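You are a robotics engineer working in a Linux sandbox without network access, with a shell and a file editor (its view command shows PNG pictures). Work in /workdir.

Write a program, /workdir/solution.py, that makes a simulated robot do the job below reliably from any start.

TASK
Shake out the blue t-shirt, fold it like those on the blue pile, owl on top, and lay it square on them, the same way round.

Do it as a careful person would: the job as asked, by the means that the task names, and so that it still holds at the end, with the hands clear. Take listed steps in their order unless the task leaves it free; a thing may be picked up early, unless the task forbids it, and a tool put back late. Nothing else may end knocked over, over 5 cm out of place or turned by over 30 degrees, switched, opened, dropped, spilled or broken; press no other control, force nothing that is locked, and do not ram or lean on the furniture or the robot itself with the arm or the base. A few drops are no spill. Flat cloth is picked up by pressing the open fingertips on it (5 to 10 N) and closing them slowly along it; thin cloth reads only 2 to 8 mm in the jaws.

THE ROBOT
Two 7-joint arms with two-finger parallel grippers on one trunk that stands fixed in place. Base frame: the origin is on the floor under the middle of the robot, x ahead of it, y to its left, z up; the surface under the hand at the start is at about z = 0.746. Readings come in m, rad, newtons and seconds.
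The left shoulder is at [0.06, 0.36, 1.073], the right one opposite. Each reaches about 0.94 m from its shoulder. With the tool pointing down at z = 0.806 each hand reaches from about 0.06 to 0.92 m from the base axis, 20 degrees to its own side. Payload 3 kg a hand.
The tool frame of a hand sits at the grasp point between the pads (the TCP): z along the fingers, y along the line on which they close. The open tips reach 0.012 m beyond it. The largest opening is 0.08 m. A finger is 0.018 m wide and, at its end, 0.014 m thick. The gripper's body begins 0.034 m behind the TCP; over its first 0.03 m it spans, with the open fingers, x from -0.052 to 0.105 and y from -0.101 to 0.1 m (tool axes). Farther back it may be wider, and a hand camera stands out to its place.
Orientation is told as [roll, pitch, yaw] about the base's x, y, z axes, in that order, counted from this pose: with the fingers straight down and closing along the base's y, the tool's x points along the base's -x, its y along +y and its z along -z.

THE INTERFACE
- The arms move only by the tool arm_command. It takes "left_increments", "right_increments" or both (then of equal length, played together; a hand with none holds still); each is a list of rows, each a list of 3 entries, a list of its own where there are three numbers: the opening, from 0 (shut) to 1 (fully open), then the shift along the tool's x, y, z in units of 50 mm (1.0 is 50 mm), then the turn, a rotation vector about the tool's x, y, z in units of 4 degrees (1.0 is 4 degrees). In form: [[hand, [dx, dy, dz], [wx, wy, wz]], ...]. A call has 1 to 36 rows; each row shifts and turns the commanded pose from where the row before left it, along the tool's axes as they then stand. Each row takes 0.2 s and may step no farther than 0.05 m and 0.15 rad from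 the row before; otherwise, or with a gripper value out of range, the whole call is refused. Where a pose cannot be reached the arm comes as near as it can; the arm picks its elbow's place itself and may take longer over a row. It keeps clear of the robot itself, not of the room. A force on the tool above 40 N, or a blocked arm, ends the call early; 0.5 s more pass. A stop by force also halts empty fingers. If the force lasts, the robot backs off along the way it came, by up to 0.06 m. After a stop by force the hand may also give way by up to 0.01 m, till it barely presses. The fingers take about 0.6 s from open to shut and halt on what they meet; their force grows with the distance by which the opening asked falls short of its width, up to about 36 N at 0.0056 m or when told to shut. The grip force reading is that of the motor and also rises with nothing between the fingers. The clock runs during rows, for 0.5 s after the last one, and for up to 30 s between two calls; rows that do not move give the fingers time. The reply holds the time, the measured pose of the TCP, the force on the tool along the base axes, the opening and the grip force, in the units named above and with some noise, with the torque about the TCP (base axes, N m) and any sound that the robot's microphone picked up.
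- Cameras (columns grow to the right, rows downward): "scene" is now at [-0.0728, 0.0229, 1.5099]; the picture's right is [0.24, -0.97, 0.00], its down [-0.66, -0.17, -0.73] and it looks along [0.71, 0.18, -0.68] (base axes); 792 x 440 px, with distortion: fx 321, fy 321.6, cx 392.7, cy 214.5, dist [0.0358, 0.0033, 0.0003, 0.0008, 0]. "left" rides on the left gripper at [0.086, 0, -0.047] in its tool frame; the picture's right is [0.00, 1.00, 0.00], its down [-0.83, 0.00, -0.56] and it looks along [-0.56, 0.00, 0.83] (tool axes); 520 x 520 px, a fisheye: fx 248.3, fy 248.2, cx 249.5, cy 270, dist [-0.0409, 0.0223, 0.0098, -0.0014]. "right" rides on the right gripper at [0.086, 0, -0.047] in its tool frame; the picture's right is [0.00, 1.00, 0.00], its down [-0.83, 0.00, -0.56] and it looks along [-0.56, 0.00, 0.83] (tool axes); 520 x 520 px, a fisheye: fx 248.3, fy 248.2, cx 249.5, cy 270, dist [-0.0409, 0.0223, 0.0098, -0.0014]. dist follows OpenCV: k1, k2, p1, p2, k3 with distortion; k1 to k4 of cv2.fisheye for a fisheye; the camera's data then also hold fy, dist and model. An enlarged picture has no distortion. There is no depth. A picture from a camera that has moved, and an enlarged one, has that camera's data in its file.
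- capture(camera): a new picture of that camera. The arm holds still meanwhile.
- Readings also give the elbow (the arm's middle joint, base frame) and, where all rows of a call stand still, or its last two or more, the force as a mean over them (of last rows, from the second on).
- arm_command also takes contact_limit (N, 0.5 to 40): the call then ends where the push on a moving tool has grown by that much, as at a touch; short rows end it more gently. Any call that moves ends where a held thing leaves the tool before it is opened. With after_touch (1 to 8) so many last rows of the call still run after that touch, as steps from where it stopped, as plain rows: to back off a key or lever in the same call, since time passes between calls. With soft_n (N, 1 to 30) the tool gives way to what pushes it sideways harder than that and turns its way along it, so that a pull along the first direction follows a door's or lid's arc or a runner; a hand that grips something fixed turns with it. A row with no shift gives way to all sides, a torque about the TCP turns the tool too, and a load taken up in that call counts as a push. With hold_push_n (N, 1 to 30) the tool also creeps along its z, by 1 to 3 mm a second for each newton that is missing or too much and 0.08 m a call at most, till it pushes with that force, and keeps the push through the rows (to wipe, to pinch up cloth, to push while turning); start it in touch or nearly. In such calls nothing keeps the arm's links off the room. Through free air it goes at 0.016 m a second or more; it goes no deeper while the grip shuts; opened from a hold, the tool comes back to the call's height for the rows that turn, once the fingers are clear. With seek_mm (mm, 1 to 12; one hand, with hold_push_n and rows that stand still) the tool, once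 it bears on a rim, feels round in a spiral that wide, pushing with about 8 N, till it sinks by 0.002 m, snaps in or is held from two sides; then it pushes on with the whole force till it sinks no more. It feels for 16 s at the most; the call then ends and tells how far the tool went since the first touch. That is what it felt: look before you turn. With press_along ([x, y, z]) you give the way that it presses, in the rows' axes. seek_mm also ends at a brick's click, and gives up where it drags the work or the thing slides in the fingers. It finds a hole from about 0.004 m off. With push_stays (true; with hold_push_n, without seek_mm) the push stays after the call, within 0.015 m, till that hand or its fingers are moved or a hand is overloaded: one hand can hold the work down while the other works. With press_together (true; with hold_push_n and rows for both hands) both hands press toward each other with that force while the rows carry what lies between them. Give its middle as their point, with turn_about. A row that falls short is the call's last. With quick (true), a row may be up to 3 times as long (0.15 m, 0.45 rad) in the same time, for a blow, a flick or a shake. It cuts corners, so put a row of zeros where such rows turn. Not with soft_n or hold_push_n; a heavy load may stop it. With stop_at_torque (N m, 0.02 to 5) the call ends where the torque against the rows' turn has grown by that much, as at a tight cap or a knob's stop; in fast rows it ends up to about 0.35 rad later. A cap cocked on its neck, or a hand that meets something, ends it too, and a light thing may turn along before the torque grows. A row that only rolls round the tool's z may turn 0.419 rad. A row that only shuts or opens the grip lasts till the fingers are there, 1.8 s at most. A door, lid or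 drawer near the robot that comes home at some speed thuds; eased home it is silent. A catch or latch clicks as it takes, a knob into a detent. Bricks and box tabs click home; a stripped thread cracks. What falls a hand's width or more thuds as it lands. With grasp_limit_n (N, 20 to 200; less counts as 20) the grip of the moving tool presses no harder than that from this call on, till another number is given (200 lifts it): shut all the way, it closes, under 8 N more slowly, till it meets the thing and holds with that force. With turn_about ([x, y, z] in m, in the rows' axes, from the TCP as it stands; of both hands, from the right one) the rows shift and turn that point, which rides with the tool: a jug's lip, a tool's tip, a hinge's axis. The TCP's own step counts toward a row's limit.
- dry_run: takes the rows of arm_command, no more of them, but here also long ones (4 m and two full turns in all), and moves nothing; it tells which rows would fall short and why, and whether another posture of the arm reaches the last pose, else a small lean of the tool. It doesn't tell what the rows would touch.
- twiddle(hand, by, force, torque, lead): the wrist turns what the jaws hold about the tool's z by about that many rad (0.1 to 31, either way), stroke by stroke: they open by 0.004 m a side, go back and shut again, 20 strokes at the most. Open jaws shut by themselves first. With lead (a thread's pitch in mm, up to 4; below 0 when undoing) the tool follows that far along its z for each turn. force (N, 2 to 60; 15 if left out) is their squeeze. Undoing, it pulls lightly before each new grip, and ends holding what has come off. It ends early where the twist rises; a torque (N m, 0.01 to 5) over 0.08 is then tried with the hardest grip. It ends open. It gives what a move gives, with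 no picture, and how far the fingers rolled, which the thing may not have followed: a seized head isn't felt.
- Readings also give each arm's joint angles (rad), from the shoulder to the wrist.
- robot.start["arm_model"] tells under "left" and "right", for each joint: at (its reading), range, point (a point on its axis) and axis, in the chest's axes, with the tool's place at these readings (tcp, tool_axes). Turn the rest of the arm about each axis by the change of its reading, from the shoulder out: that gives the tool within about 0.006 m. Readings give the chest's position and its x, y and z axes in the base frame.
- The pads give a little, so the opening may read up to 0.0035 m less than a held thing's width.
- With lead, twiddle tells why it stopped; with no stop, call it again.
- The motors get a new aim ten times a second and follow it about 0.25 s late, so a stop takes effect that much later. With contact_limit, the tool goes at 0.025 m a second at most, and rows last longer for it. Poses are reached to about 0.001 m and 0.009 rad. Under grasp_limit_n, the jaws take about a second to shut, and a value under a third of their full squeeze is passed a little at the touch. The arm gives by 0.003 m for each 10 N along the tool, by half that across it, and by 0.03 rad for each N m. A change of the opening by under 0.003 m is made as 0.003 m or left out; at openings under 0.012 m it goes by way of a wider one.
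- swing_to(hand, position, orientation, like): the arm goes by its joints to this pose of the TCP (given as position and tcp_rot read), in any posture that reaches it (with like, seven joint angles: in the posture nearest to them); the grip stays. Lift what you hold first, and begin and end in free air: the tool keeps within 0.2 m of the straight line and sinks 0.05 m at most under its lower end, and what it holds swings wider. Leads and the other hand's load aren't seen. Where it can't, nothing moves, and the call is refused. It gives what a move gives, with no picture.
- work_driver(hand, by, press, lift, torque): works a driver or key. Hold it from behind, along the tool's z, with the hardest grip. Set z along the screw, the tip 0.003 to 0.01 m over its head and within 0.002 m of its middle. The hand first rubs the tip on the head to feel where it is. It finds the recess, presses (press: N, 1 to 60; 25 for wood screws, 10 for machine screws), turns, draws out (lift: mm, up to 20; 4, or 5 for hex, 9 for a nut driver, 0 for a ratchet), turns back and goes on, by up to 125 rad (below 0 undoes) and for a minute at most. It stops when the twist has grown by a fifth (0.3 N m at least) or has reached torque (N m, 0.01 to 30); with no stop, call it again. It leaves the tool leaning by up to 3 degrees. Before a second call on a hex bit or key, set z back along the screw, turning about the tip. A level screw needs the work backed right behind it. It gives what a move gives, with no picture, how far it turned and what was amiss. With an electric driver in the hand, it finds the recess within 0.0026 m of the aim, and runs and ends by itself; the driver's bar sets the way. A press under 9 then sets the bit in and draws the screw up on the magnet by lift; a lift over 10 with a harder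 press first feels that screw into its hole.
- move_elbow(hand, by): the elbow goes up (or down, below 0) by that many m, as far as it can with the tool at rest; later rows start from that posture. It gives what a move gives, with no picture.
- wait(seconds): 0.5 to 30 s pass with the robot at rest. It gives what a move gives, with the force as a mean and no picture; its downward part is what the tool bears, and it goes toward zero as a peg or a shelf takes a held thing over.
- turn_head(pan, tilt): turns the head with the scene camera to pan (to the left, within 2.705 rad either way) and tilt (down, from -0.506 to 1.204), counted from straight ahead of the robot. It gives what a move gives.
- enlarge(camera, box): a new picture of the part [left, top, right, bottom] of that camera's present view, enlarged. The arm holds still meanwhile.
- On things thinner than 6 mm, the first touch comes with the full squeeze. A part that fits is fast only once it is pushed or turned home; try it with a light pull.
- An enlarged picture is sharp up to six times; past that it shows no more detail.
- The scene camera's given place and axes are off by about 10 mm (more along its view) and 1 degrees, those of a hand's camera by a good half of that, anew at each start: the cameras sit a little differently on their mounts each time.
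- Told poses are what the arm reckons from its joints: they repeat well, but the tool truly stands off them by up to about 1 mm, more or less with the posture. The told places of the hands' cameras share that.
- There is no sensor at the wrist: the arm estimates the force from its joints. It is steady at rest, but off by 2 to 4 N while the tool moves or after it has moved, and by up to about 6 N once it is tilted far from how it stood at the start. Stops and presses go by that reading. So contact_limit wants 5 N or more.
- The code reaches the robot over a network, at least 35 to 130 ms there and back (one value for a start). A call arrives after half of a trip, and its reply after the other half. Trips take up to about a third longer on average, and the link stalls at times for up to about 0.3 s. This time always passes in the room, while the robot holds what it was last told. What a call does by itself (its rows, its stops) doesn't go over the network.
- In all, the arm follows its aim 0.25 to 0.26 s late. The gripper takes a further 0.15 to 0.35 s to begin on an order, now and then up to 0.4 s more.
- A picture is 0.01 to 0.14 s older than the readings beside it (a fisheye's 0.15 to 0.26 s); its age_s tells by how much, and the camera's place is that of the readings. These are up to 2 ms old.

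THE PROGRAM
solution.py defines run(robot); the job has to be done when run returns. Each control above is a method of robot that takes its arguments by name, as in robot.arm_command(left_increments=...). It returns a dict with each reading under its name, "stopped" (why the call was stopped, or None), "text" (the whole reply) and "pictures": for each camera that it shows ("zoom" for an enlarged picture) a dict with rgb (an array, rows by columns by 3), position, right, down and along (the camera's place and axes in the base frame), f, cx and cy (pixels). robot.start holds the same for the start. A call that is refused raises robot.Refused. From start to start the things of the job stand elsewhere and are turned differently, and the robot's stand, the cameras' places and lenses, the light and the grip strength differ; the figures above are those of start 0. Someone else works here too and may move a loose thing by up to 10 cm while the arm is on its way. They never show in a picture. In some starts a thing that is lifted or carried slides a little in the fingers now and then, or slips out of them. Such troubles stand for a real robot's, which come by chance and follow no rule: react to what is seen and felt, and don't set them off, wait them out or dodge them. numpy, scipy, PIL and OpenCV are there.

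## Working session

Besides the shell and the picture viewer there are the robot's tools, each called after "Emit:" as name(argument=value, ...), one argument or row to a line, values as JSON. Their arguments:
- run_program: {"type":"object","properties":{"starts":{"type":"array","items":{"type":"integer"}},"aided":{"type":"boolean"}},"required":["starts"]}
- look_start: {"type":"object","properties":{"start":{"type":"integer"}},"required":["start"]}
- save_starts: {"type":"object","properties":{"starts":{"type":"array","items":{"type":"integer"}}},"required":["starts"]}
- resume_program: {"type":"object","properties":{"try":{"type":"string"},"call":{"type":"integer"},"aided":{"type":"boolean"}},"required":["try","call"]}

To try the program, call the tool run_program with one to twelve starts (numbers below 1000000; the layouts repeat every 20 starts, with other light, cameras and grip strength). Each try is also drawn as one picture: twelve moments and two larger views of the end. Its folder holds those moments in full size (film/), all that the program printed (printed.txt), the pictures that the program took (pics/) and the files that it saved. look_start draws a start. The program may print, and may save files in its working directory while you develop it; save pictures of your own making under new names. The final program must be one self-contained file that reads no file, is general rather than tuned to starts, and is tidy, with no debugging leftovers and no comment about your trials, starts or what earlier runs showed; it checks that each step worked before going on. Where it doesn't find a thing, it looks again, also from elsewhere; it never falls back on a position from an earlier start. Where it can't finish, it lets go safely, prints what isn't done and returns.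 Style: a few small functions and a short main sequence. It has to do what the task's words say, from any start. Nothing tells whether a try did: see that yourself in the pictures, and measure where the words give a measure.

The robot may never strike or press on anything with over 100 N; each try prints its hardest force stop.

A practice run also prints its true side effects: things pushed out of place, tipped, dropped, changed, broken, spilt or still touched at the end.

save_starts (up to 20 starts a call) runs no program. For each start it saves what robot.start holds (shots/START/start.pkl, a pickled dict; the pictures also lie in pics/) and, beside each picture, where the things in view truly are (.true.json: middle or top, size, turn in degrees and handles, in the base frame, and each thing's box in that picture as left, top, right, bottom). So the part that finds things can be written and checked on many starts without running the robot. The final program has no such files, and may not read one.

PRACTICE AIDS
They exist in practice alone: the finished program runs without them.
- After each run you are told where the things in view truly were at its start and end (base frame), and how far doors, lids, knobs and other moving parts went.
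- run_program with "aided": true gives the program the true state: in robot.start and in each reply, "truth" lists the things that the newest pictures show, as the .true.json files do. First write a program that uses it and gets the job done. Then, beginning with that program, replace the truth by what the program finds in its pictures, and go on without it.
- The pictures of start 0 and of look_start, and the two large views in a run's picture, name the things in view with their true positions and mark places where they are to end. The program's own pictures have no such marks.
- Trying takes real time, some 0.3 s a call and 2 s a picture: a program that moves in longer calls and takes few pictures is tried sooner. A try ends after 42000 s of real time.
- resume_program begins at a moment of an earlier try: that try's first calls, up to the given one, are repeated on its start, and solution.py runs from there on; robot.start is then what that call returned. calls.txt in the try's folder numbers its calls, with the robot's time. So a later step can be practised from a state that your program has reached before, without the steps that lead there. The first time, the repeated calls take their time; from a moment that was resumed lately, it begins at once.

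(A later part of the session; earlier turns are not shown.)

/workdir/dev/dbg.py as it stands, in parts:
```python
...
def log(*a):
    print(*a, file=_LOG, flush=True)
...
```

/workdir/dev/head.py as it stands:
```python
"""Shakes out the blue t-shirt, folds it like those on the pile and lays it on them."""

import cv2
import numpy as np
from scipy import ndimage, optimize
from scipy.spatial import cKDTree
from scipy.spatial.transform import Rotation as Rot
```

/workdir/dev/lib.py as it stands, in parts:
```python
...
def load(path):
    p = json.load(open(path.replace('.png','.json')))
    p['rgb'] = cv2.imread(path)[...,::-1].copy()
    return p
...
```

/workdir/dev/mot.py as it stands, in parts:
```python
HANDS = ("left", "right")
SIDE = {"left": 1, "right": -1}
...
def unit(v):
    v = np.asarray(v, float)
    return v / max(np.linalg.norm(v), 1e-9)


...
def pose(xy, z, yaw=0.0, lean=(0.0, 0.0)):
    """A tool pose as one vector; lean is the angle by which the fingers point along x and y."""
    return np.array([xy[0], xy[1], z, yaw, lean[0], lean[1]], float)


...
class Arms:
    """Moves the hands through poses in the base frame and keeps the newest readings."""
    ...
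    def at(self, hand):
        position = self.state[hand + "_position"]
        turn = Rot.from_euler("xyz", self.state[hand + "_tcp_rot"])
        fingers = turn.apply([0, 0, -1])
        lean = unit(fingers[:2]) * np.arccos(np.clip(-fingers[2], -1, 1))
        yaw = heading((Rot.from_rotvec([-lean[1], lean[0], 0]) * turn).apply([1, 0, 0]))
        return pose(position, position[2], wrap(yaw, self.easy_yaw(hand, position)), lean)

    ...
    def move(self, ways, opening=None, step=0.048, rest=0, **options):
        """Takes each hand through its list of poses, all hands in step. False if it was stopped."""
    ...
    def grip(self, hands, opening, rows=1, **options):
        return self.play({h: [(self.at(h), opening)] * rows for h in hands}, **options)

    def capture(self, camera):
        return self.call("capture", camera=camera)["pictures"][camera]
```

```bash
cd /workdir/dev; cat vis.py; cat dbg.py x_common.py; cat e4.py; cat lib.py mont.py tv.py build.sh
```

```text
# ---------------------------------------------------------------- cameras

class Camera:
    """A picture of a hand's fisheye; mount (turn and shift) corrects the told place."""

    def __init__(self, picture, mount=np.zeros(6)):
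        self.picture = picture
        told = np.array([picture[k] for k in ("right", "down", "along")]).T
        self.axes = told @ Rot.from_rotvec(mount[:3]).as_matrix()
        self.position = np.array(picture["position"]) + told @ mount[3:]

    def rays(self, xy, z):
        points = np.concatenate([xy, np.full(np.shape(xy)[:-1] + (1,), z)], -1)
        return (points - self.position) @ self.axes

    def ground(self, rays, z):
        rays = rays @ self.axes.T
        return self.position[:2] + rays[..., :2] * (z - self.position[2]) / rays[..., 2:]

    def sample(self, xy, z):
        """Colours at these places of a level plane, and where the hand doesn't hide them."""
        x, y, depth = np.moveaxis(self.rays(xy, z), -1, 0)
        k, radius = self.picture["dist"], np.hypot(x, y) + 1e-9
        angle = np.arctan2(radius, depth)
        scale = angle * np.polyval([k[3], k[2], k[1], k[0], 1], angle ** 2) / radius
        u, v = x * scale, y * scale
        columns = (self.picture["f"] * u + self.picture["cx"]).astype("f4")
        rows = (self.picture["fy"] * v + self.picture["cy"]).astype("f4")
        rgb = cv2.remap(self.picture["rgb"].astype("f4"), columns, rows, cv2.INTER_LINEAR)
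        return rgb, (angle < 1.0) & ((v < 0.27) | ((v < 0.7) & (abs(u) < 0.3)))


class TopView:
    """A level square of the table as seen from straight above; rows run along x, columns along y."""

    def __init__(self, camera, middle, half, z, cell=0.0015):
        self.camera, self.z, self.cell = camera, z, cell
        self.corner = np.asarray(middle, float)[:2] - half
        steps = np.arange(0, 2 * half, cell)
        self.xy = self.corner + np.stack(np.meshgrid(steps, steps, indexing="ij"), -1)
        self.rgb, self.seen = camera.sample(self.xy, z)
        red, green, blue = np.moveaxis(np.log(cv2.GaussianBlur(self.rgb, (0, 0), 0.7) + 4), -1, 0)
        greenish = self.seen & (green - red > 0.2) & (green - blue > 0.05)
        tints = np.stack([blue - green, red - green], -1)
        blueness, redness = np.moveaxis(tints - np.median(tints[greenish], 0), -1, 0)
        self.mat = self.seen & (abs(blueness) < 0.2) & (redness < 0.3)
        self.blue = self.seen & (blueness > 0.27) & (blue - red > 0.15)
        self.pink = self.seen & (blueness > 0.2) & (red - green > 0.25)

    def place(self, cells):
        return self.corner + self.cell * np.asarray(cells, float)

    def patches(self, mask, least_area):
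        """The mask's connected patches with their holes filled, the largest first."""
        mask = ndimage.binary_opening(ndimage.binary_closing(mask, iterations=2), iterations=2)
        labels, count = ndimage.label(ndimage.binary_fill_holes(mask))
        found = [labels == i for i in np.flatnonzero(np.bincount(labels.ravel()) * self.cell ** 2 > least_area) if i]
        return sorted(found, key=np.sum, reverse=True)

    def grid_lines(self):
        light = np.log(self.rgb[..., 0] + 4)
        return cv2.GaussianBlur(light, (0, 0), 0.003 / self.cell) - cv2.GaussianBlur(light, (0, 0), 0.008 / self.cell)


def grid_matches(first, second, size=64, search=14):
    """Pairs of places at which two top views show the same bit of the mat's grid."""
    lines = first.grid_lines(), second.grid_lines()
    clear = ndimage.binary_erosion(ndimage.binary_closing(first.mat & second.mat, iterations=2), iterations=6)
    pairs = []
    for r, c in np.mgrid[search:len(clear) - size - search:24, search:len(clear) - size - search:24].reshape(2, -1).T:
        if not clear[r:r + size, c:c + size].all():
            continue
        window = lines[1][r - search:r + size + search, c - search:c + size + search]
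        score = cv2.matchTemplate(window, lines[0][r:r + size, c:c + size], cv2.TM_CCOEFF_NORMED)
        i, j = np.unravel_index(score.argmax(), score.shape)
        if score[i, j] > 0.5 and 0 < min(i, j) and max(i, j) < 2 * search:
            peak = [k + (a - c2) / (2 * (a - 2 * b + c2))
                    for k, (a, b, c2) in ((i, score[i - 1:i + 2, j]), (j, score[i, j - 1:j + 2]))]
            middle = np.array([r, c]) + size / 2
            pairs.append([first.place(middle), first.place(middle + peak - search)])
    return np.array(pairs).reshape(-1, 2, 2)


def fit_mount(pictures, middle, z):
    """The camera's true seat on the hand: the one with which all pictures agree on the mat."""
    mount = np.zeros(6)
    for _ in range(3):
        views = [TopView(Camera(p, mount), middle, 0.2, z) for p in pictures]
        links = []
        for i, j in zip(*np.triu_indices(len(views), 1)):
            pairs = grid_matches(views[i], views[j])
            links.append([(pictures[k], views[k].camera.rays(pairs[:, n], z)) for n, k in enumerate((i, j))])

        def misfit(m):
            gaps = [np.subtract(*(Camera(p, m).ground(rays, z) for p, rays in link)).ravel() for link in links]
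            return np.concatenate(gaps + [0.03 * m])

        mount = optimize.least_squares(misfit, mount, loss="cauchy", f_scale=0.001 if mount.any() else 0.004).x
    return mount

import time as _time
_LOG = open("log.txt", "w")
def log(*a):
    print(*a, file=_LOG, flush=True)
def _f(v, n=3):
    return ",".join(f"{x:.{n}f}" for x in v)
def _call(self, name, **kw):
    t = _time.time()
    reply = getattr(self.robot, name)(**kw)
    self.state.update(reply)
    s = self.state
    self.n = getattr(self, "n", 0) + 1
    head = reply["text"].split("time:")[0].strip().replace("\n", " ")
    log(f"[{self.n} {name[:3]} {_time.time()-t:.0f}s t={s['time']:.0f}]", (reply.get("stopped") or head)[:130],
        *[f"{h[0]}:{_f(self.at(h)[:3])} {_f(self.at(h)[3:],2)} F{_f(s[h+'_force'],0)} w{1000*s[h+'_grip_width']:.1f}" for h in HANDS if h + "_increments" in kw])
    if name == "capture":
        shirt(self)
    return reply
Arms.call = _call
def shirt(a, quiet=False):
    for t in a.state.get('truth', []):
        if t['name'] == 'blue t-shirt':
            if not quiet:
                log('    T', *[_f(c) for c in t['own_corners']], 'N', _f(t['neck']), 'open', t['lies_open'], 'top', t['top_z'])
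            return t

ZT = 0.754
def pinch(a, spots, opening=0.045, thick=0.004):
    a.move({h: [pose(xy, ZT + 0.07, yaw), pose(xy, ZT + thick + 0.015, yaw), pose(xy, ZT + thick + 0.004, yaw)] for h, (xy, yaw) in spots.items()}, opening=opening)
    a.grip(spots, opening, 4, hold_push_n=7)
    a.grip(spots, 0.0)
def view(a, hand, xy, z=1.08, park=True):
    o = 'left' if hand == 'right' else 'right'
    ways = {hand: [a.at(hand) + [0, 0, 0.06, 0, 0, 0], pose([xy[0] - 0.02, xy[1]], z, 0, (-0.3, 0))]}
    if park:
        ways[o] = [a.at(o) + [0, 0, 0.06, 0, 0, 0], pose([0.45, xy[1] + 0.42 * SIDE[o]], 1.0, 0)]
    a.move(ways)
    a.capture(hand)
    return shirt(a, True)
def phase1(a, yc):
    t = shirt(a, True)
    C = np.array(t['own_corners'])
    ang = heading(C[2] - C[3]) - np.arctan2(-0.118, 0.166)
    Q = np.array([[np.cos(ang), -np.sin(ang)], [np.sin(ang), np.cos(ang)]])
    A = C[2, :2] + Q @ [0.006, 0.008]
    B = C[3, :2] + Q @ [-0.012, -0.004]
    a.move({'right': [pose(A, 0.92, ang - 0.35)], 'left': [pose([0.45, 0.35], 1.0)]})
    pinch(a, {'right': (A, ang - 0.35)})
    a.move({'right': [pose(A, 0.8, ang - 0.35), pose(A - [0.03, 0.08], 0.84, ang - 0.35, (0, 0.5))], 'left': [pose(B + [0, 0.1], 0.95, ang)]})
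    pinch(a, {'left': (B, ang)})
    a.move({'left': [pose(B + [0, 0.03], 1.0, ang - 0.5), pose([0.45, yc + 0.18], 1.1, -1.5)], 'right': [pose([0.7, A[1] - 0.06], 1.0, ang - 0.7), pose([0.45, yc - 0.18], 1.1, -1.5)]})
    way = [(0.33, 1.05), (0.68, 0.775)]
    a.move({h: [pose([x, yc + 0.205 * SIDE[h]], z, -1.5) for x, z in way] for h in HANDS})
    a.grip(HANDS, 0.05)
def phase2(a, yc, k):
    t = view(a, 'left', [0.55, yc])
    C = np.array(t['own_corners'])[:2, :2]
    C = C[np.argsort(-C[:, 1])]
    v = unit(C[0] - C[1]); u = np.array([v[1], -v[0]]); th = heading(u)
    tw = [0, 0.6][k % 2]
    spots = {h: (c - SIDE[h] * 0.022 * v + 0.014 * u, th - SIDE[h] * (np.pi / 2 - tw)) for h, c in zip(HANDS, C)}
    a.move({h: [pose(xy, 0.9, yaw)] for h, (xy, yaw) in spots.items()}, opening=0.045)
    pinch(a, spots)
    d = np.linalg.norm(spots['left'][0] - spots['right'][0]) / 2
    def both(way, **kw):
        return a.move({h: [pose([x, yc + d * SIDE[h]], z, -SIDE[h] * (np.pi / 2 - tw)) for x, z in way] for h in HANDS}, **kw)
    both([(0.5, 1.0), (0.45, 1.25)])
    both([(0.52, 1.32), (0.52, 1.32), (0.45, 1.22), (0.45, 1.22), (0.52, 1.32), (0.52, 1.32), (0.45, 1.25)], quick=True, step=0.145)
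    a.capture('scene')
    both([(0.29, 1.19), (0.36, 1.13), (0.72, 0.772)])
    return d

def flip(a, h, P, Q, yaw, height, grab=True, end=0.022):
    P, Q = np.array(P), np.array(Q)
    if grab:
        a.move({h: [pose(P, 0.86, yaw)]}, opening=0.045)
        pinch(a, {h: (P, yaw)})
    d = unit(Q - P)
    way = [pose(P + (Q - P) * (1 - np.cos(t)) / 2, ZT + height * np.sin(t) + end * t / np.pi, yaw, -d * 0.35 * t / np.pi) for t in np.linspace(0, np.pi, 9)[1:]]
    a.move({h: way})
    a.grip([h], 0.04)
def run(robot):
    a = Arms(robot)
    t = shirt(a)
    k = [-0.16, 0.001, -0.021, 0.016, 0.019, -0.018].index(t['centre'][1])
    yc = t['centre'][1] + 0.1
    phase1(a, yc)
    d = phase2(a, yc, k)
    if k == 2:
        for h in HANDS:
            p = a.at(h)
            flip(a, h, p[:2], [p[0], yc + SIDE[h] * (0.18 - d - 0.005)], p[3], 0.04, grab=False)
            a.move({h: [a.at(h) + [0, 0, 0.08, 0, 0, 0], pose([0.6, yc + 0.3 * SIDE[h]], 0.95, p[3])]})
    else:
        a.grip(HANDS, 0.05)
    t = view(a, 'left', [0.52, yc])
    C = np.array(t['own_corners'])[:, :2]
    N = np.array(t['neck'])[:2]
    M = C[:2].mean(0)
    u = unit(M - N); v = np.array([-u[1], u[0]]); th = heading(u)
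    hem = dict(zip(HANDS, C[:2][np.argsort(-C[:2, 1])]))
    cuff = dict(zip(HANDS, C[2:][np.argsort(-C[2:, 1])]))
    def mirror(P, h):
        return P - 2 * v * ((P - M) @ v - SIDE[h] * 0.088)
    def away(h):
        a.move({h: [a.at(h) + [0, 0, 0.08, 0, 0, 0], pose([0.5, yc + 0.35 * SIDE[h]], 0.98, 0)]})
    for h in ('left', 'right'):
        s = SIDE[h]
        par = k in (1, 5)
        jobs = [(cuff[h] - s * v * 0.03 + u * 0.012, th - s * (np.pi / 2 if par else 0) , 0.08)]
        if k in (0, 1, 4):
            jobs.append((hem[h] - s * v * 0.012 - u * 0.025, th - s * (np.pi / 2 if par else 0), 0.04))
        if k == 4:
            jobs = jobs[::-1]
        if k in (3, 5):
            jobs = [(hem[h] - s * v * 0.012 - u * 0.13, th, 0.04)] + jobs
        for j, (P, yaw, ht) in enumerate(jobs):
            flip(a, h, P, mirror(P, h), yaw, ht)
            view(a, h, [0.52, yc], 1.02, park=False)
        away(h)
import json,glob
for f in ('head.py','mot.py','vis.py'):
    exec(open('/workdir/dev/'+f).read())
def load(path):
    p = json.load(open(path.replace('.png','.json')))
    p['rgb'] = cv2.imread(path)[...,::-1].copy()
    return p
def pics(run, cam=''):
    return [f for f in sorted(glob.glob(f'/workdir/runs/{run}/pics/*{cam}.png')) if '000_' not in f]
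def show(view):
    return np.ascontiguousarray(np.clip(view.rgb,0,255).astype('u1')[::-1,::-1,::-1])
def px(view, xy):
    c=(np.asarray(xy)[...,:2]-view.corner)/view.cell; n=len(view.rgb)-1
    return np.round(np.stack([n-c[...,1],n-c[...,0]],-1)).astype(int)
from mont import mont
import sys,glob,cv2,numpy as np
def mont(paths,out,h=440,W=1600):
    ims=[]
    for p in paths:
        im=cv2.imread(p) if isinstance(p,str) else p
        im=cv2.resize(im,(int(im.shape[1]*h/im.shape[0]),h),interpolation=cv2.INTER_AREA)
        if isinstance(p,str): cv2.putText(im,'/'.join(p.split('/')[-3::2]),(4,14),0,0.45,(0,255,255),1)
        ims.append(im)
    rows=[];row=[]
    for im in ims:
        if row and sum(i.shape[1] for i in row)+im.shape[1]>W: rows.append(row);row=[]
        row.append(im)
    rows.append(row)
    rows=[np.hstack(r) for r in rows]; w=max(r.shape[1] for r in rows)
    cv2.imwrite(out,np.vstack([np.pad(r,((0,0),(0,w-r.shape[1]),(0,0))) for r in rows]))
if __name__=='__main__':
    mont(sys.argv[2:],'/workdir/v/t.png',int(sys.argv[1]))
import sys,glob
from geo import *
from mont import mont
def tops(run,skip=1,x0=0.24,x1=0.82,w=0.29,res=0.0018):
    out=[]
    fs=[f for f in sorted(glob.glob(f'../runs/{run}/pics/*.png')) if ('left' in f or 'right' in f) and '000_' not in f][skip:]
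    for f in fs:
        p=load(f); yc=p['position'][1]
        im=grid(topview(p,0.748,x0,x1,yc-w,yc+w,res),x1,yc+w,res)[:int((x1-x0)/res),:int(2*w/res)]
        im=np.ascontiguousarray(im[...,::-1]); cv2.putText(im,run+' '+f.split('/')[-1][:5],(4,im.shape[0]-6),0,0.45,(0,0,255),1)
        out.append(im)
    return out
if __name__=='__main__':
    ims=sum([tops(r,int(sys.argv[1])) for r in sys.argv[2:]],[])
    mont(ims,'/workdir/v/t.png',ims[0].shape[0],1620)
#!/bin/bash
cd /workdir/dev
cat "$@" > /workdir/solution.py
python3 -m py_compile /workdir/solution.py && echo built
```

View /workdir/start0/pics/000_scene.png

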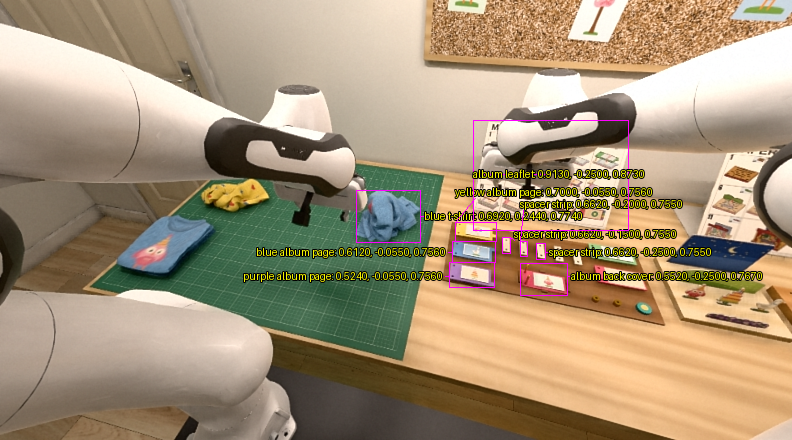

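```bash
cd /workdir/dev; python3 tv.py 0 006_start14 006_start12 006_start7; cat ../shots/0/pics/000_scene.true.json | head -c 2500; ls ../runs/006_start14 ../runs/006_start14/pics
```

```text
{"time_s": 0.0, "things": [{"name": "blue t-shirt", "centre": [0.692, 0.244, 0.774], "corners": [[0.582, 0.271, 0.746], [0.765, 0.14, 0.75], [0.798, 0.223, 0.744], [0.6, 0.325, 0.745]], "top_z": 0.853, "own_corners": [[0.616, 0.222, 0.743], [0.684, 0.246, 0.743], [0.762, 0.159, 0.743], [0.621, 0.307, 0.743]], "lies_open": 0.2, "neck": [0.779, 0.241, 0.747], "box": [356, 190, 420, 242]}, {"name": "spacer strip", "centre": [0.662, -0.15, 0.755], "size": [0.02, 0.058, 0.004], "yaw": -90.0, "tilt": 0, "foot_top_z": [0.753, 0.757], "box": [502, 237, 510, 253]}, {"name": "blue album page", "centre": [0.612, -0.055, 0.756], "size": [0.126, 0.058, 0.006], "yaw": -90.0, "tilt": 0, "foot_top_z": [0.753, 0.759], "box": [452, 241, 495, 262]}, {"name": "spacer strip", "centre": [0.662, -0.2, 0.755], "size": [0.02, 0.058, 0.004], "yaw": -90.0, "tilt": 0, "foot_top_z": [0.753, 0.757], "box": [520, 241, 527, 256]}, {"name": "purple album page", "centre": [0.524, -0.055, 0.756], "size": [0.126, 0.058, 0.006], "yaw": -90.0, "tilt": 0, "foot_top_z": [0.753, 0.759], "box": [449, 262, 494, 287]}, {"name": "yellow album page", "centre": [0.7, -0.055, 0.756], "size": [0.126, 0.058, 0.006], "yaw": -90.0, "tilt": 0, "foot_top_z": [0.753, 0.759], "box": [455, 222, 496, 241]}, {"name": "spacer strip", "centre": [0.662, -0.25, 0.755], "size": [0.02, 0.058, 0.004], "yaw": -90.0, "tilt": 0, "foot_top_z": [0.753, 0.757], "box": [536, 243, 545, 259]}, {"name": "album back cover", "centre": [0.552, -0.25, 0.767], "size": [0.116, 0.058, 0.041], "yaw": -90.0, "tilt": 0, "foot_top_z": [0.746, 0.787], "box": [520, 263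, 567, 295]}, {"name": "album leaflet", "centre": [0.913, -0.25, 0.873], "size": [0.42, 0.193, 0.265], "yaw": -90.0, "tilt": 0, "foot_top_z": [0.74, 1.005], "box": [473, 120, 628, 230]}]}../runs/006_start14:
calls.txt
film
film.png
log.txt
pics
printed.txt
solution.py

../runs/006_start14/pics:
000_left.json
000_left.png
000_right.json
000_right.png
000_scene.json
000_scene.png
018_left.json
018_left.png
028_scene.json
028_scene.png
033_left.json
033_left.png
044_left.json
044_left.png
054_left.json
054_left.png
066_right.json
066_right.png
076_right.json
076_right.png
```

View /workdir/v/t.png

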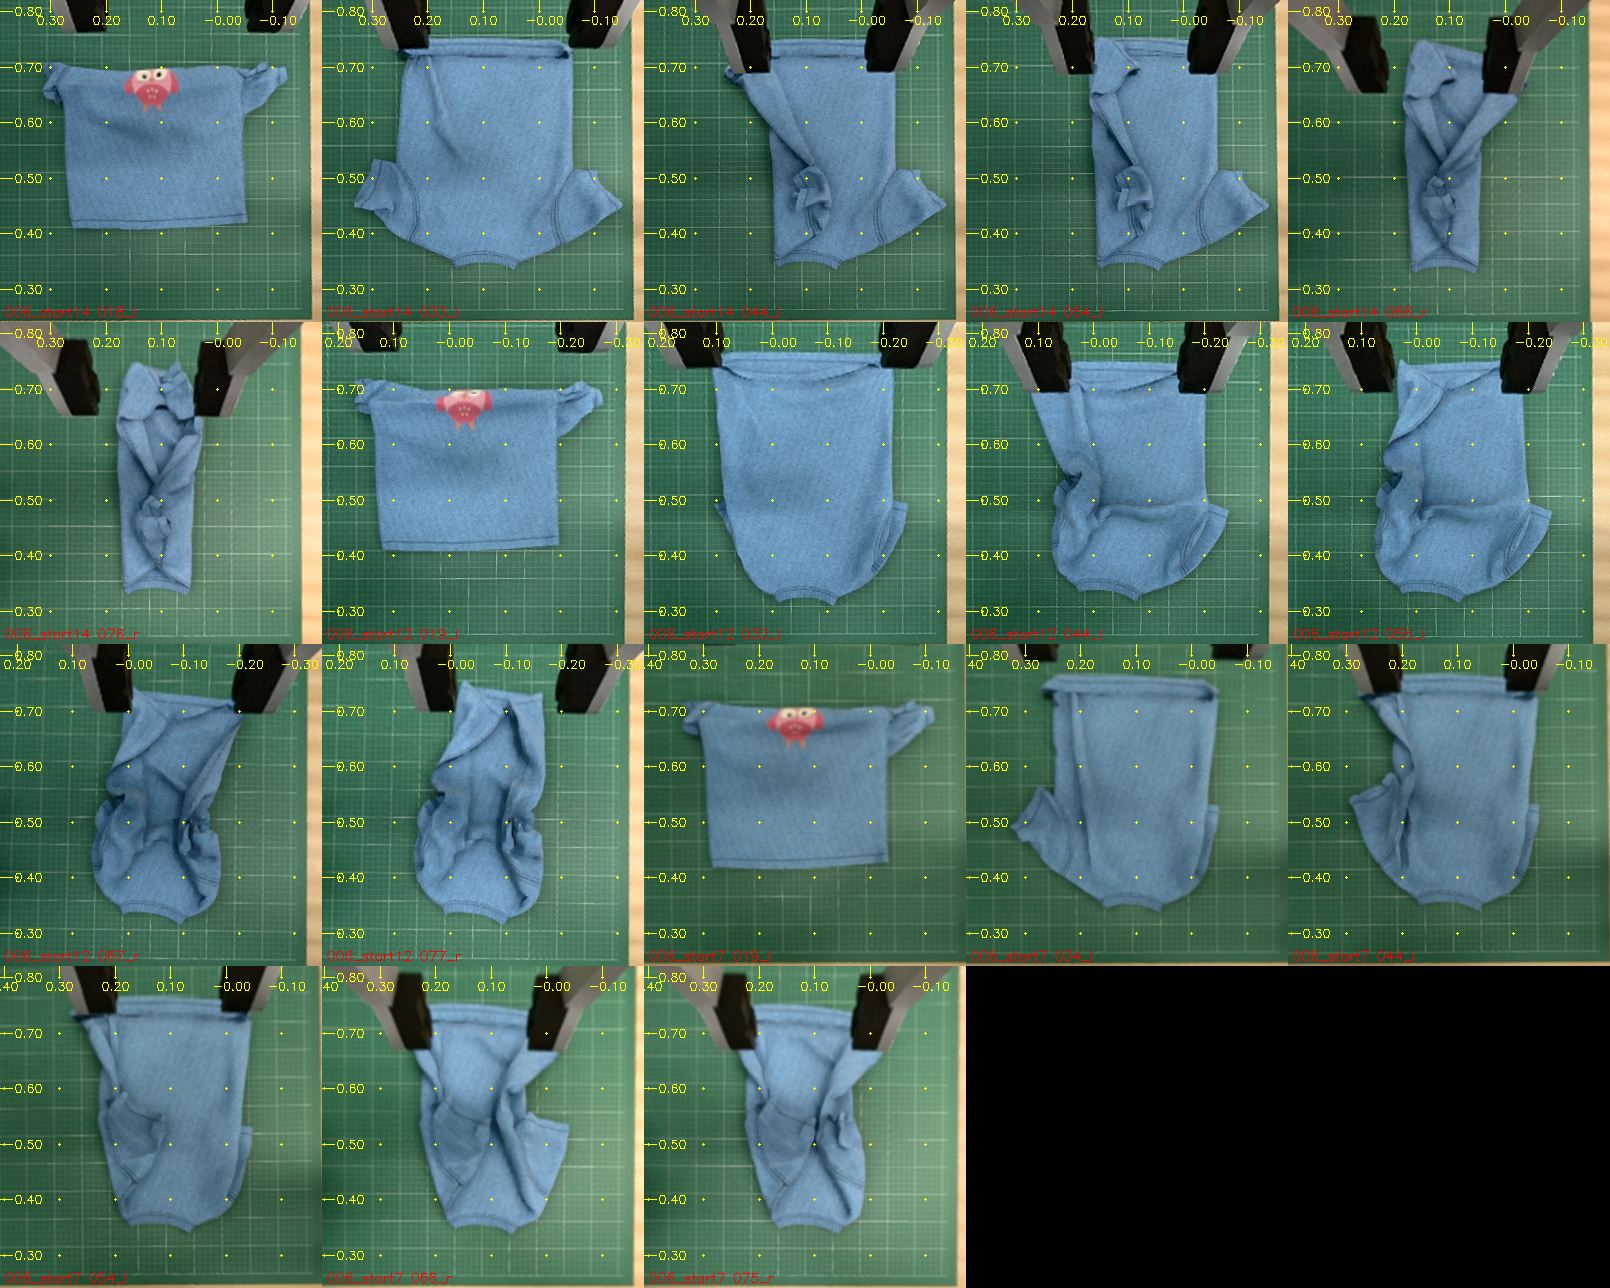

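```bash
cd /workdir; cut -c1-150 runs/006_start14/calls.txt | sed -n 15,30p; sed -n 15,32p runs/006_start14/log.txt | cut -c1-230; python3 - <<'E'
import json,glob
for s in range(20):
    T={}
    for f in glob.glob(f'shots/{s}/pics/*.true.json'):
        for t in json.load(open(f))['things']: T[t['name']]=t
    print(s,T.get('blue t-shirt',{}).get('centre'),[(n,t['centre'],t.get('yaw')) for n,t in T.items() if 'shirt' in n and n!='blue t-shirt' or 'pile' in n][:1], T.get('purple album page',{}).get('centre'))
E
```

```text
15 38.4 s arm_command
16 39.8 s arm_command
17 45.3 s arm_command
18 49.0 s arm_command
19 52.5 s arm_command
20 52.5 s capture
21 57.3 s arm_command
22 58.8 s arm_command
23 62.3 s arm_command
24 62.4 s capture
25 66.1 s arm_command
26 68.2 s arm_command
27 69.5 s arm_command
28 75.1 s arm_command
29 77.2 s arm_command
30 78.6 s arm_command
    T 0.414,0.269,0.744 0.422,-0.045,0.749 0.680,-0.103,0.750 0.688,0.297,0.751 N 0.574,0.103,0.744 open 0.65 top 0.776
[14 arm 1s t=37]  l:0.428,0.247,0.899 -0.95,0.00,-0.00 F-1,0,-0 w45.4 r:0.436,-0.022,0.899 1.00,0.00,-0.01 F-3,-2,1 w45.4
[15 arm 4s t=38]  l:0.429,0.248,0.763 -0.94,-0.00,0.01 F-0,-0,-0 w45.4 r:0.436,-0.022,0.763 1.00,0.00,0.00 F-2,0,0 w45.4
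[16 arm 11s t=40]  l:0.429,0.247,0.757 -0.94,0.00,0.00 F-2,1,8 w45.0 r:0.436,-0.022,0.757 1.00,0.00,0.00 F-2,-0,5 w45.4
[17 arm 59s t=45]  l:0.430,0.247,0.757 -0.94,0.00,0.00 F1,-2,7 w6.8 r:0.436,-0.022,0.756 1.00,0.00,0.01 F-3,-0,6 w3.2
[18 arm 33s t=49]  l:0.450,0.234,1.247 -0.97,-0.00,0.00 F-1,0,0 w4.0 r:0.451,-0.032,1.249 0.97,-0.00,-0.00 F-5,0,-0 w3.2
[19 arm 30s t=52]  l:0.450,0.237,1.250 -0.97,0.00,-0.00 F0,-1,-1 w4.0 r:0.450,-0.034,1.250 0.97,-0.00,-0.00 F-2,1,-0 w3.2
[20 cap 2s t=52] taken
    T 0.430,0.249,1.242 0.444,-0.042,1.250 0.467,-0.050,0.913 0.515,0.295,0.931 N 0.520,0.103,0.845 open 0.24 top 1.256
[21 arm 45s t=57]  l:0.719,0.236,0.772 -0.97,-0.00,-0.00 F-1,-0,1 w4.0 r:0.722,-0.035,0.774 0.97,0.00,0.00 F-3,2,-0 w3.2
[22 arm 12s t=59]  l:0.718,0.236,0.772 -0.97,-0.00,-0.00 F-0,0,1 w50.0 r:0.722,-0.035,0.774 0.97,0.00,0.00 F-2,1,-0 w49.7
[23 arm 4s t=62]  l:0.501,0.101,1.079 0.00,-0.30,-0.00 F-1,0,0 w50.0 r:0.451,-0.319,0.999 0.00,0.00,0.00 F-3,-1,0 w49.7
[24 cap 1s t=62] taken
    T 0.709,0.253,0.771 0.708,-0.038,0.770 0.451,-0.122,0.762 0.454,0.326,0.747 N 0.351,0.104,0.744 open 0.88 top 0.78
[25 arm 2s t=66]  l:0.467,0.296,0.861 -1.56,0.00,0.00 F-1,-0,0 w45.0
[26 arm 10s t=68]  l:0.466,0.297,0.762 -1.56,0.00,0.00 F0,-1,0 w45.0
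[27 arm 11s t=70]  l:0.466,0.297,0.757 -1.56,0.00,0.00 F1,0,6 w45.0
[28 arm 53s t=75]  l:0.467,0.297,0.757 -1.56,0.00,-0.00 F1,-0,7 w6.1
0 [0.692, 0.244, 0.774] [] [0.524, -0.055, 0.756]
1 [0.709, 0.25, 0.774] [] [0.524, -0.055, 0.756]
2 [0.707, 0.176, 0.774] [] [0.524, -0.155, 0.756]
3 [0.691, -0.021, 0.774] [] [0.574, -0.305, 0.756]
4 [0.684, 0.168, 0.774] [] [0.524, -0.155, 0.756]
5 [0.683, 0.06, 0.774] [] [0.524, -0.255, 0.756]
6 [0.728, 0.149, 0.774] [] [0.524, -0.155, 0.756]
7 [0.676, 0.016, 0.774] [] [0.524, -0.305, 0.756]
8 [0.668, 0.059, 0.774] [] [0.524, -0.255, 0.756]
9 [0.676, 0.074, 0.774] [] [0.524, -0.255, 0.756]
10 [0.679, 0.019, 0.774] [] [0.524, -0.305, 0.756]
11 [0.724, 0.137, 0.774] [] [0.524, -0.155, 0.756]
12 [0.713, -0.16, 0.774] [] [0.524, -0.455, 0.756]
13 [0.682, 0.049, 0.774] [] [0.524, -0.255, 0.756]
14 [0.669, 0.001, 0.774] [] [0.524, -0.305, 0.756]
15 [0.706, -0.018, 0.774] [] [0.574, -0.305, 0.756]
16 [0.736, 0.172, 0.774] [] [0.524, -0.155, 0.756]
17 [0.756, 0.151, 0.774] [] [0.574, -0.155, 0.756]
18 [0.718, 0.1, 0.774] [] [0.524, -0.205, 0.756]
19 [0.665, 0.108, 0.774] [] [0.524, -0.205, 0.756]
```

```bash
cd /workdir/dev; cat >> dbg.py <<'E'
import os as _os, pickle as _pickle
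RUN = int(_os.path.basename(_os.getcwd())[:3])
START = int(_os.getcwd().split("start")[-1].split("_")[0])
E
cat > e6.py <<'E'

ZT = 0.754
def pinch(a, spots, opening=0.045, thick=0.004):
    a.move({h: [pose(xy, ZT + 0.07, yaw), pose(xy, ZT + thick + 0.015, yaw), pose(xy, ZT + thick + 0.004, yaw)] for h, (xy, yaw) in spots.items()}, opening=opening)
    for _ in range(3):
        a.grip(spots, opening, 4, hold_push_n=7)
        if min(a.state[h + "_force"][2] for h in spots) > 4:
            break
    a.grip(spots, 0.0)
def arc(P, Q, yaw, height, end, tilt=0.35):
    P, Q = np.array(P), np.array(Q)
    d = unit(Q - P)
    return [pose(P + (Q - P) * (1 - np.cos(t)) / 2, ZT + height * np.sin(t) + end * t / np.pi, yaw, -d * tilt * t / np.pi) for t in np.linspace(0, np.pi, 9)[1:]]
def flip(a, jobs, opening=0.045, thick=0.004):
    a.move({h: [pose(j[0], 0.88, j[2])] for h, j in jobs.items()}, opening=opening)
    pinch(a, {h: (j[0], j[2]) for h, j in jobs.items()}, opening, thick)
    a.move({h: arc(*j) for h, j in jobs.items()})
    a.grip(jobs, 0.04)
    a.move({h: [a.at(h) + [0, 0, 0.1, 0, 0, 0]] for h in jobs})
def look(a, h, xy, z=1.05):
    o = 'left' if h == 'right' else 'right'
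    a.move({h: [pose([xy[0] + 0.04, xy[1]], z, 0, (-0.3, 0))], o: [pose([0.45, 0.105 + 0.42 * SIDE[o]], 1.0, 0)]}, opening=0.08, rest=1)
    a.capture(h)
def run(robot):
    log(list(robot.start))
    a = Arms(robot)
    k = RUN % 4
    yc = 0.105
    F = 0.092
    def job(x, v, s, height, end=0.022):
        d = v - 0.0225 - F
        return ([x, yc + s * v], [x, yc + s * (F - d + 0.008)], 0.0, height, end)
    for h in HANDS:
        s = SIDE[h]
        o = 'left' if h == 'right' else 'right'
        sleeve, hem, low = job(0.462, 0.218, s, 0.075), job(0.715, 0.148, s, 0.035), job(0.66, 0.148, s, 0.035)
        if k == 0:
            a.move({'left': [pose(hem[0], 1.0)], 'right': [pose([0.36, -0.1], 1.0)]})
            flip(a, {'left': hem, 'right': sleeve})
            a.move({'right': [pose([0.36, -0.1], 1.0)]})
        else:
            for j in {1: [sleeve, hem], 2: [hem, sleeve], 3: [sleeve, low]}[k]:
                a.move({o: [pose([0.45, yc + 0.42 * SIDE[o]], 1.0, 0)]})
                flip(a, {h: j})
        look(a, 'left', [0.53, yc])
    a.move({'left': [pose([0.6, yc + 0.2], 1.0, -0.8)]})
    flip(a, {h: ([0.735, yc + 0.07 * SIDE[h]], [0.42, yc + 0.07 * SIDE[h]], -SIDE[h] * np.pi / 2, 0.12, 0.035) for h in HANDS}, 0.05, 0.008)
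    a.move({'right': [pose([0.45, yc - 0.3], 1.0, 0.5)]})
    look(a, 'left', [0.45, yc], 1.0)
    P = [0.555, yc]
    a.move({'left': [pose(P, 0.9, -np.pi / 2)]}, opening=0.06)
    pinch(a, {'left': (P, -np.pi / 2)}, 0.06, 0.012)
    a.move({'left': [pose([0.54, yc], 0.85, -np.pi / 2), pose([0.42, yc], 0.99, -np.pi / 2), pose([0.45, yc], 1.06, -np.pi / 2), pose([0.55, 0.62], 1.06, -np.pi / 2)]}, step=0.03, rest=3)
    a.capture('scene')
    a.move({'left': [pose([0.55, 0.62], 1.02, -np.pi / 2), pose([0.42, 0.62], 0.92, -np.pi / 2, (0.15, 0)), pose([0.33, 0.62], 0.825, -np.pi / 2, (0.3, 0))]}, step=0.02)
    a.grip(['left'], 0.06)
    a.move({'left': [a.at('left') + [0, 0, 0.1, 0, 0, 0]]})
    look(a, 'left', [0.42, 0.62])
    a.capture('scene')
E
./build.sh head.py mot.py vis.py dbg.py e6.py
```

```text
built
```

Emit:
resume_program(
  try="006_start14",
  call=24,
  aided=true,
)

```text
start 14: the program ran to its end; ended at 152 s after 48 calls; force stops 0; side effects: none; picture: runs/008_start14/film.png
truly, at the start (base frame, m): blue t-shirt middle [0.669, 0.001, 0.774], its own corners (two of the hem, then the upper outer ends) [[0.592, 0.022, 0.743], [0.664, 0.007, 0.743], [0.684, -0.108, 0.743], [0.642, 0.092, 0.743]], the middle of its top edge [0.741, -0.047, 0.747], 21% lying open; purple album page middle [0.524, -0.305, 0.756], turned -90.0 degrees; blue album page middle [0.612, -0.305, 0.756], turned -90.0 degrees; spacer strip middle [0.662, -0.4, 0.755], turned -90.0 degrees; yellow album page middle [0.7, -0.305, 0.756], turned -90.0 degrees; spacer strip middle [0.662, -0.45, 0.755], turned -90.0 degrees; album back cover middle [0.552, -0.5, 0.767], turned -90.0 degrees; spacer strip middle [0.662, -0.5, 0.755], turned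 -90.0 degrees
truly, at the end (base frame, m): blue t-shirt middle [0.402, 0.604, 0.801], its own corners (two of the hem, then the upper outer ends) [[0.459, 0.636, 0.796], [0.502, 0.524, 0.755], [0.387, 0.633, 0.804], [0.527, 0.623, 0.802]], the middle of its top edge [0.484, 0.597, 0.801], 26% lying open; purple album page middle [0.524, -0.305, 0.756], turned -90.0 degrees; folded blue t-shirt middle [0.419, 0.62, 0.773], turned -89.0 degrees; blue album page middle [0.612, -0.305, 0.756], turned -90.0 degrees; folded blue t-shirt middle [0.429, 0.625, 0.752], turned -91.0 degrees; album back cover middle [0.552, -0.5, 0.767], turned -90.0 degrees; spacer strip middle [0.662, -0.4, 0.755], turned -90.0 degrees; yellow napkin middle [0.662, 0.584, 0.766], its own corners [[0.687, 0.68, 0.768], [0.654, 0.579, 0.742], [0.716, 0.484, 0.742], [0.728, 0.65, 0.742]], 29% lying open; yellow album page middle [0.7, -0.305, 0.756], turned -90.0 degrees; spacer strip middle [0.662, -0.45, 0.755], turned -90.0 degrees; spacer strip middle [0.662, -0.5, 0.755], turned -90.0 degrees
```

View /workdir/runs/008_start14/film.png

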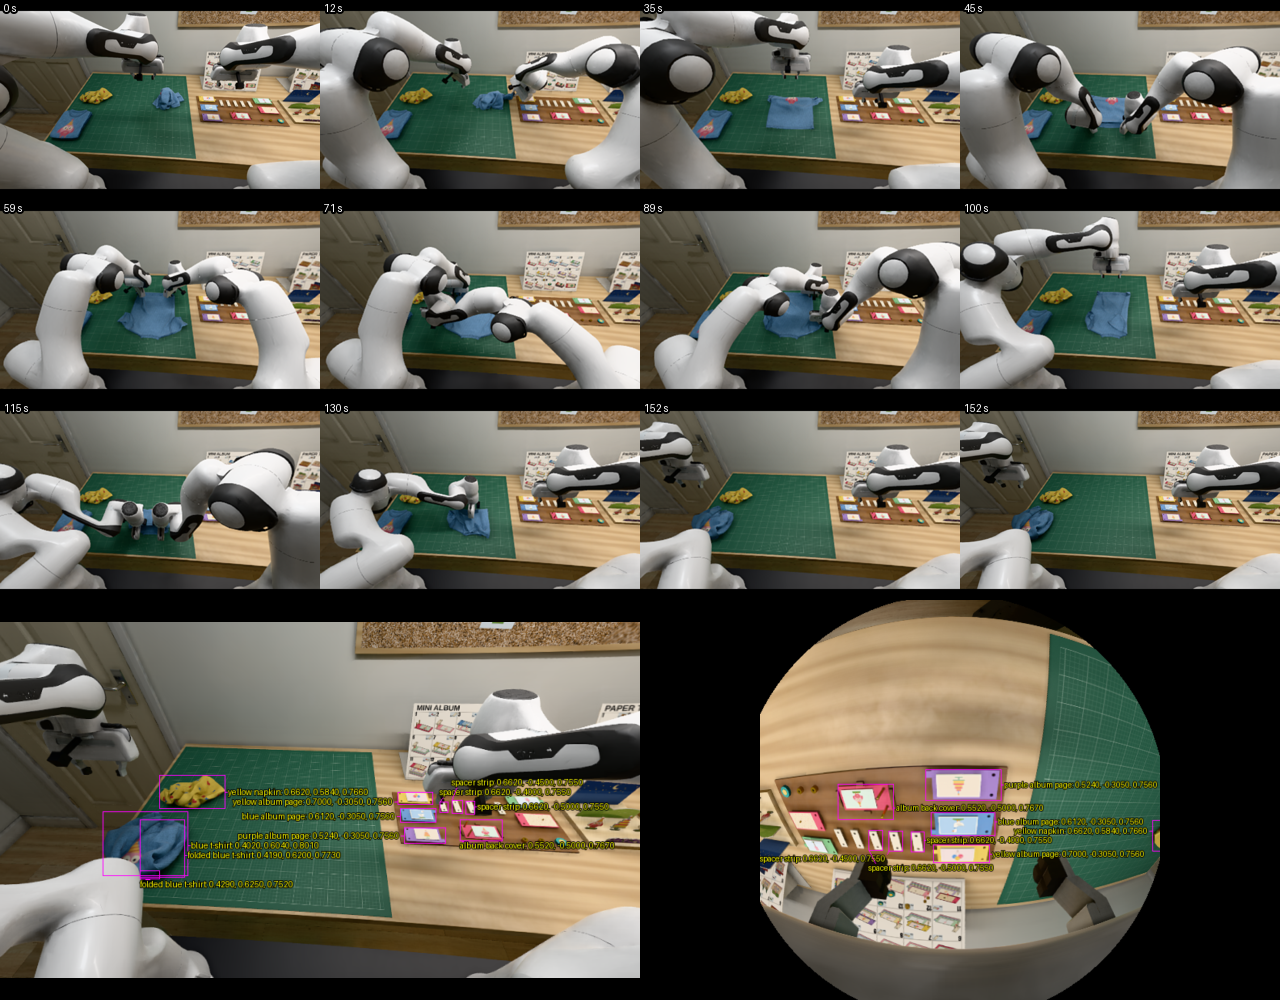

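```bash
cd /workdir/dev; cut -c1-200 ../runs/008_start14/log.txt; python3 tv.py 0 008_start14
```

```text
['stopped', 'text', 'time', 'left_position', 'left_tcp_rot', 'left_force', 'left_wrist_torque', 'left_grip_width', 'left_grasp_force', 'left_joint angles', 'left_elbow', 'right_position', 'right_tcp_r
[1 arm 2s t=65]  l:0.715,0.252,1.003 -0.00,0.00,0.00 F0,1,0 w50.0 r:0.360,-0.100,1.000 -0.01,0.01,0.00 F-2,-1,-1 w49.7
[2 arm 2s t=68]  l:0.715,0.253,0.879 0.00,0.00,-0.01 F0,-2,0 w45.0 r:0.461,0.323,0.879 0.00,0.01,0.03 F-3,-1,-0 w44.6
[3 arm 10s t=70]  l:0.715,0.254,0.762 0.00,-0.00,0.00 F0,-0,1 w45.0 r:0.463,0.323,0.761 -0.00,0.04,0.05 F-1,-0,2 w44.6
[4 arm 10s t=72]  l:0.715,0.253,0.759 0.00,0.00,0.00 F0,1,6 w45.0 r:0.463,0.323,0.759 -0.00,0.04,0.05 F-1,-1,5 w45.0
[5 arm 20s t=74]  l:0.715,0.252,0.759 0.00,0.00,0.00 F-0,-0,5 w2.2 r:0.463,0.324,0.759 -0.00,0.04,0.06 F-1,1,4 w3.2
[6 arm 13s t=76]  l:0.715,0.230,0.792 -0.00,-0.00,0.13 F2,0,-0 w2.2 r:0.461,0.267,0.822 0.01,-0.01,0.11 F-2,-0,-2 w3.2
[7 arm 9s t=77]  l:0.714,0.229,0.792 -0.00,-0.00,0.13 F2,-0,0 w40.3 r:0.462,0.267,0.822 0.00,-0.01,0.11 F-2,-0,-1 w40.0
[8 arm 4s t=78]  l:0.715,0.230,0.826 -0.01,-0.00,0.13 F-0,-0,0 w40.3 r:0.462,0.267,0.829 0.00,-0.01,0.11 F-0,1,-1 w40.0
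[9 arm 2s t=78]  r:0.455,0.241,0.841 0.00,-0.00,0.10 F-1,1,-0 w40.0
[10 arm 1s t=80]  l:0.703,0.219,0.842 0.00,-0.03,0.13 F-1,0,-0 w79.9 r:0.455,0.241,0.841 0.00,-0.00,0.10 F-0,1,-0 w79.9
[11 cap 1s t=80] taken
    T 0.728,0.255,0.772 0.710,-0.019,0.768 0.458,-0.115,0.762 0.486,0.264,0.776 N 0.356,0.113,0.744 open 0.86 top 0.782
[12 arm 2s t=83]  l:0.715,-0.042,1.002 -0.00,0.00,-0.00 F0,0,-0 w79.9 r:0.358,-0.099,0.999 -0.00,0.00,0.00 F-2,1,-2 w79.9
[13 arm 1s t=85]  l:0.715,-0.043,0.881 -0.00,0.00,-0.00 F-0,-0,1 w45.0 r:0.463,-0.113,0.881 0.01,-0.00,-0.00 F-3,-0,1 w45.0
[14 arm 9s t=87]  l:0.715,-0.044,0.762 -0.00,0.00,-0.00 F0,0,1 w45.0 r:0.463,-0.113,0.761 -0.00,-0.00,-0.00 F-2,2,0 w45.0
[15 arm 9s t=88]  l:0.715,-0.044,0.759 0.00,0.00,0.00 F-1,1,6 w45.0 r:0.463,-0.113,0.756 -0.00,0.01,0.01 F-2,-1,6 w45.0
[16 arm 17s t=91]  l:0.715,-0.044,0.759 -0.00,0.01,0.01 F0,1,6 w0.0 r:0.463,-0.112,0.756 -0.00,0.01,0.00 F-2,2,8 w3.6
[17 arm 33s t=94]  l:0.714,0.039,0.773 -0.00,-0.00,-0.36 F0,-1,0 w0.0 r:0.461,0.108,0.771 0.01,-0.01,-0.36 F-1,-2,-1 w3.6
[18 arm 11s t=96]  l:0.714,0.038,0.773 -0.00,-0.00,-0.36 F-0,-1,0 w40.0 r:0.461,0.107,0.771 0.01,-0.01,-0.36 F-1,-2,-1 w39.6
[19 arm 7s t=97]  l:0.714,0.039,0.872 0.00,-0.00,-0.36 F0,1,-0 w40.0 r:0.462,0.107,0.871 0.01,-0.01,-0.36 F-2,-1,-1 w39.6
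[20 arm 3s t=99]  r:0.359,-0.099,0.999 -0.00,0.01,0.00 F-2,1,-1 w39.6
[21 arm 1s t=100]  l:0.570,0.103,1.052 0.01,-0.30,-0.00 F1,-1,-0 w79.9 r:0.449,-0.315,1.002 -0.00,-0.00,-0.00 F-2,-0,-0 w79.6
[22 cap 1s t=100] taken
    T 0.726,0.239,0.769 0.737,0.016,0.763 0.454,0.124,0.759 0.488,0.247,0.774 N 0.358,0.099,0.744 open 0.7 top 0.782
[23 arm 1s t=102]  l:0.601,0.306,1.000 -0.81,-0.00,0.00 F0,-1,0 w79.9
[24 arm 2s t=106]  l:0.735,0.176,0.879 -1.57,0.00,0.01 F0,1,0 w50.0 r:0.735,0.035,0.878 1.58,-0.01,-0.01 F-1,1,-0 w49.7
[25 arm 2s t=107]  l:0.734,0.175,0.766 -1.57,-0.00,-0.00 F0,-0,-0 w50.0 r:0.736,0.035,0.766 1.56,0.01,0.00 F-2,-0,1 w49.7
[26 arm 7s t=108]  l:0.735,0.175,0.757 -1.57,-0.00,-0.00 F-1,0,4 w50.0 r:0.736,0.035,0.759 1.56,0.01,0.00 F-3,-1,2 w49.7
[27 arm 8s t=110]  l:0.735,0.175,0.757 -1.57,-0.01,-0.00 F-0,0,7 w50.0 r:0.736,0.035,0.757 1.56,0.01,0.01 F-4,-2,6 w49.7
[28 arm 19s t=112]  l:0.735,0.174,0.756 -1.57,-0.00,-0.01 F-0,-1,8 w4.7 r:0.736,0.036,0.757 1.56,0.01,0.01 F-4,-1,4 w4.0
[29 arm 36s t=115]  l:0.419,0.176,0.786 -1.58,0.35,0.00 F1,0,0 w4.7 r:0.419,0.034,0.786 1.57,0.35,-0.00 F-4,0,1 w4.0
[30 arm 11s t=116]  l:0.419,0.176,0.786 -1.57,0.35,0.01 F1,1,-0 w39.6 r:0.419,0.034,0.787 1.57,0.35,-0.00 F-4,-0,1 w40.0
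[31 arm 10s t=118]  l:0.418,0.176,0.885 -1.57,0.35,0.00 F-0,1,-1 w39.6 r:0.419,0.034,0.886 1.57,0.35,-0.00 F-3,-1,-2 w40.0
[32 arm 16s t=120]  r:0.449,-0.195,1.000 0.50,0.01,0.00 F-4,1,-1 w40.0
[33 arm 18s t=123]  l:0.490,0.104,1.001 -0.00,-0.30,0.01 F-0,-0,-0 w79.6 r:0.450,-0.315,1.000 0.00,-0.00,-0.01 F-1,2,-0 w79.9
[34 cap 1s t=123] taken
    T 0.388,0.078,0.753 0.355,-0.003,0.744 0.475,0.120,0.754 0.501,0.232,0.767 N 0.376,0.091,0.744 open 0.36 top 0.8
[35 arm 2s t=126]  l:0.555,0.104,0.900 -1.57,-0.00,-0.01 F0,-0,1 w59.8
[36 arm 3s t=128]  l:0.555,0.106,0.770 -1.57,-0.00,0.00 F-1,-0,2 w59.8
[37 arm 10s t=129]  l:0.555,0.106,0.765 -1.57,-0.00,0.00 F-0,-1,1 w59.8
[38 arm 10s t=130]  l:0.555,0.106,0.761 -1.57,-0.00,-0.00 F0,-2,4 w59.4
[39 arm 9s t=132]  l:0.555,0.105,0.760 -1.57,-0.01,0.00 F0,0,7 w59.8
[40 arm 24s t=134]  l:0.555,0.106,0.760 -1.57,0.00,-0.01 F-1,0,7 w5.4
[41 arm 76s t=141]  l:0.550,0.618,1.061 -1.57,0.00,0.00 F0,-0,-0 w5.4
[42 cap 2s t=141] taken
    T 0.514,0.635,0.853 0.546,0.527,0.837 0.546,0.634,0.979 0.616,0.667,0.860 N 0.559,0.610,0.880 open 0.14 top 1.071
[43 arm 52s t=146]  l:0.330,0.619,0.825 -1.57,0.30,0.00 F2,0,-1 w5.4
[44 arm 13s t=147]  l:0.330,0.619,0.825 -1.56,0.29,0.01 F2,0,-1 w59.8
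[45 arm 10s t=148]  l:0.329,0.619,0.925 -1.56,0.29,0.01 F0,1,-0 w59.8
[46 arm 2s t=152]  l:0.460,0.620,1.051 -0.00,-0.30,-0.00 F-1,-1,1 w79.6 r:0.450,-0.315,1.000 -0.00,-0.00,0.00 F-2,-1,-0 w79.9
[47 cap 1s t=152] taken
    T 0.459,0.636,0.796 0.502,0.524,0.755 0.387,0.633,0.804 0.527,0.623,0.802 N 0.484,0.597,0.801 open 0.26 top 0.847
[48 cap 1s t=152] taken
    T 0.459,0.636,0.796 0.502,0.524,0.755 0.387,0.633,0.804 0.527,0.623,0.802 N 0.484,0.597,0.801 open 0.26 top 0.847
```

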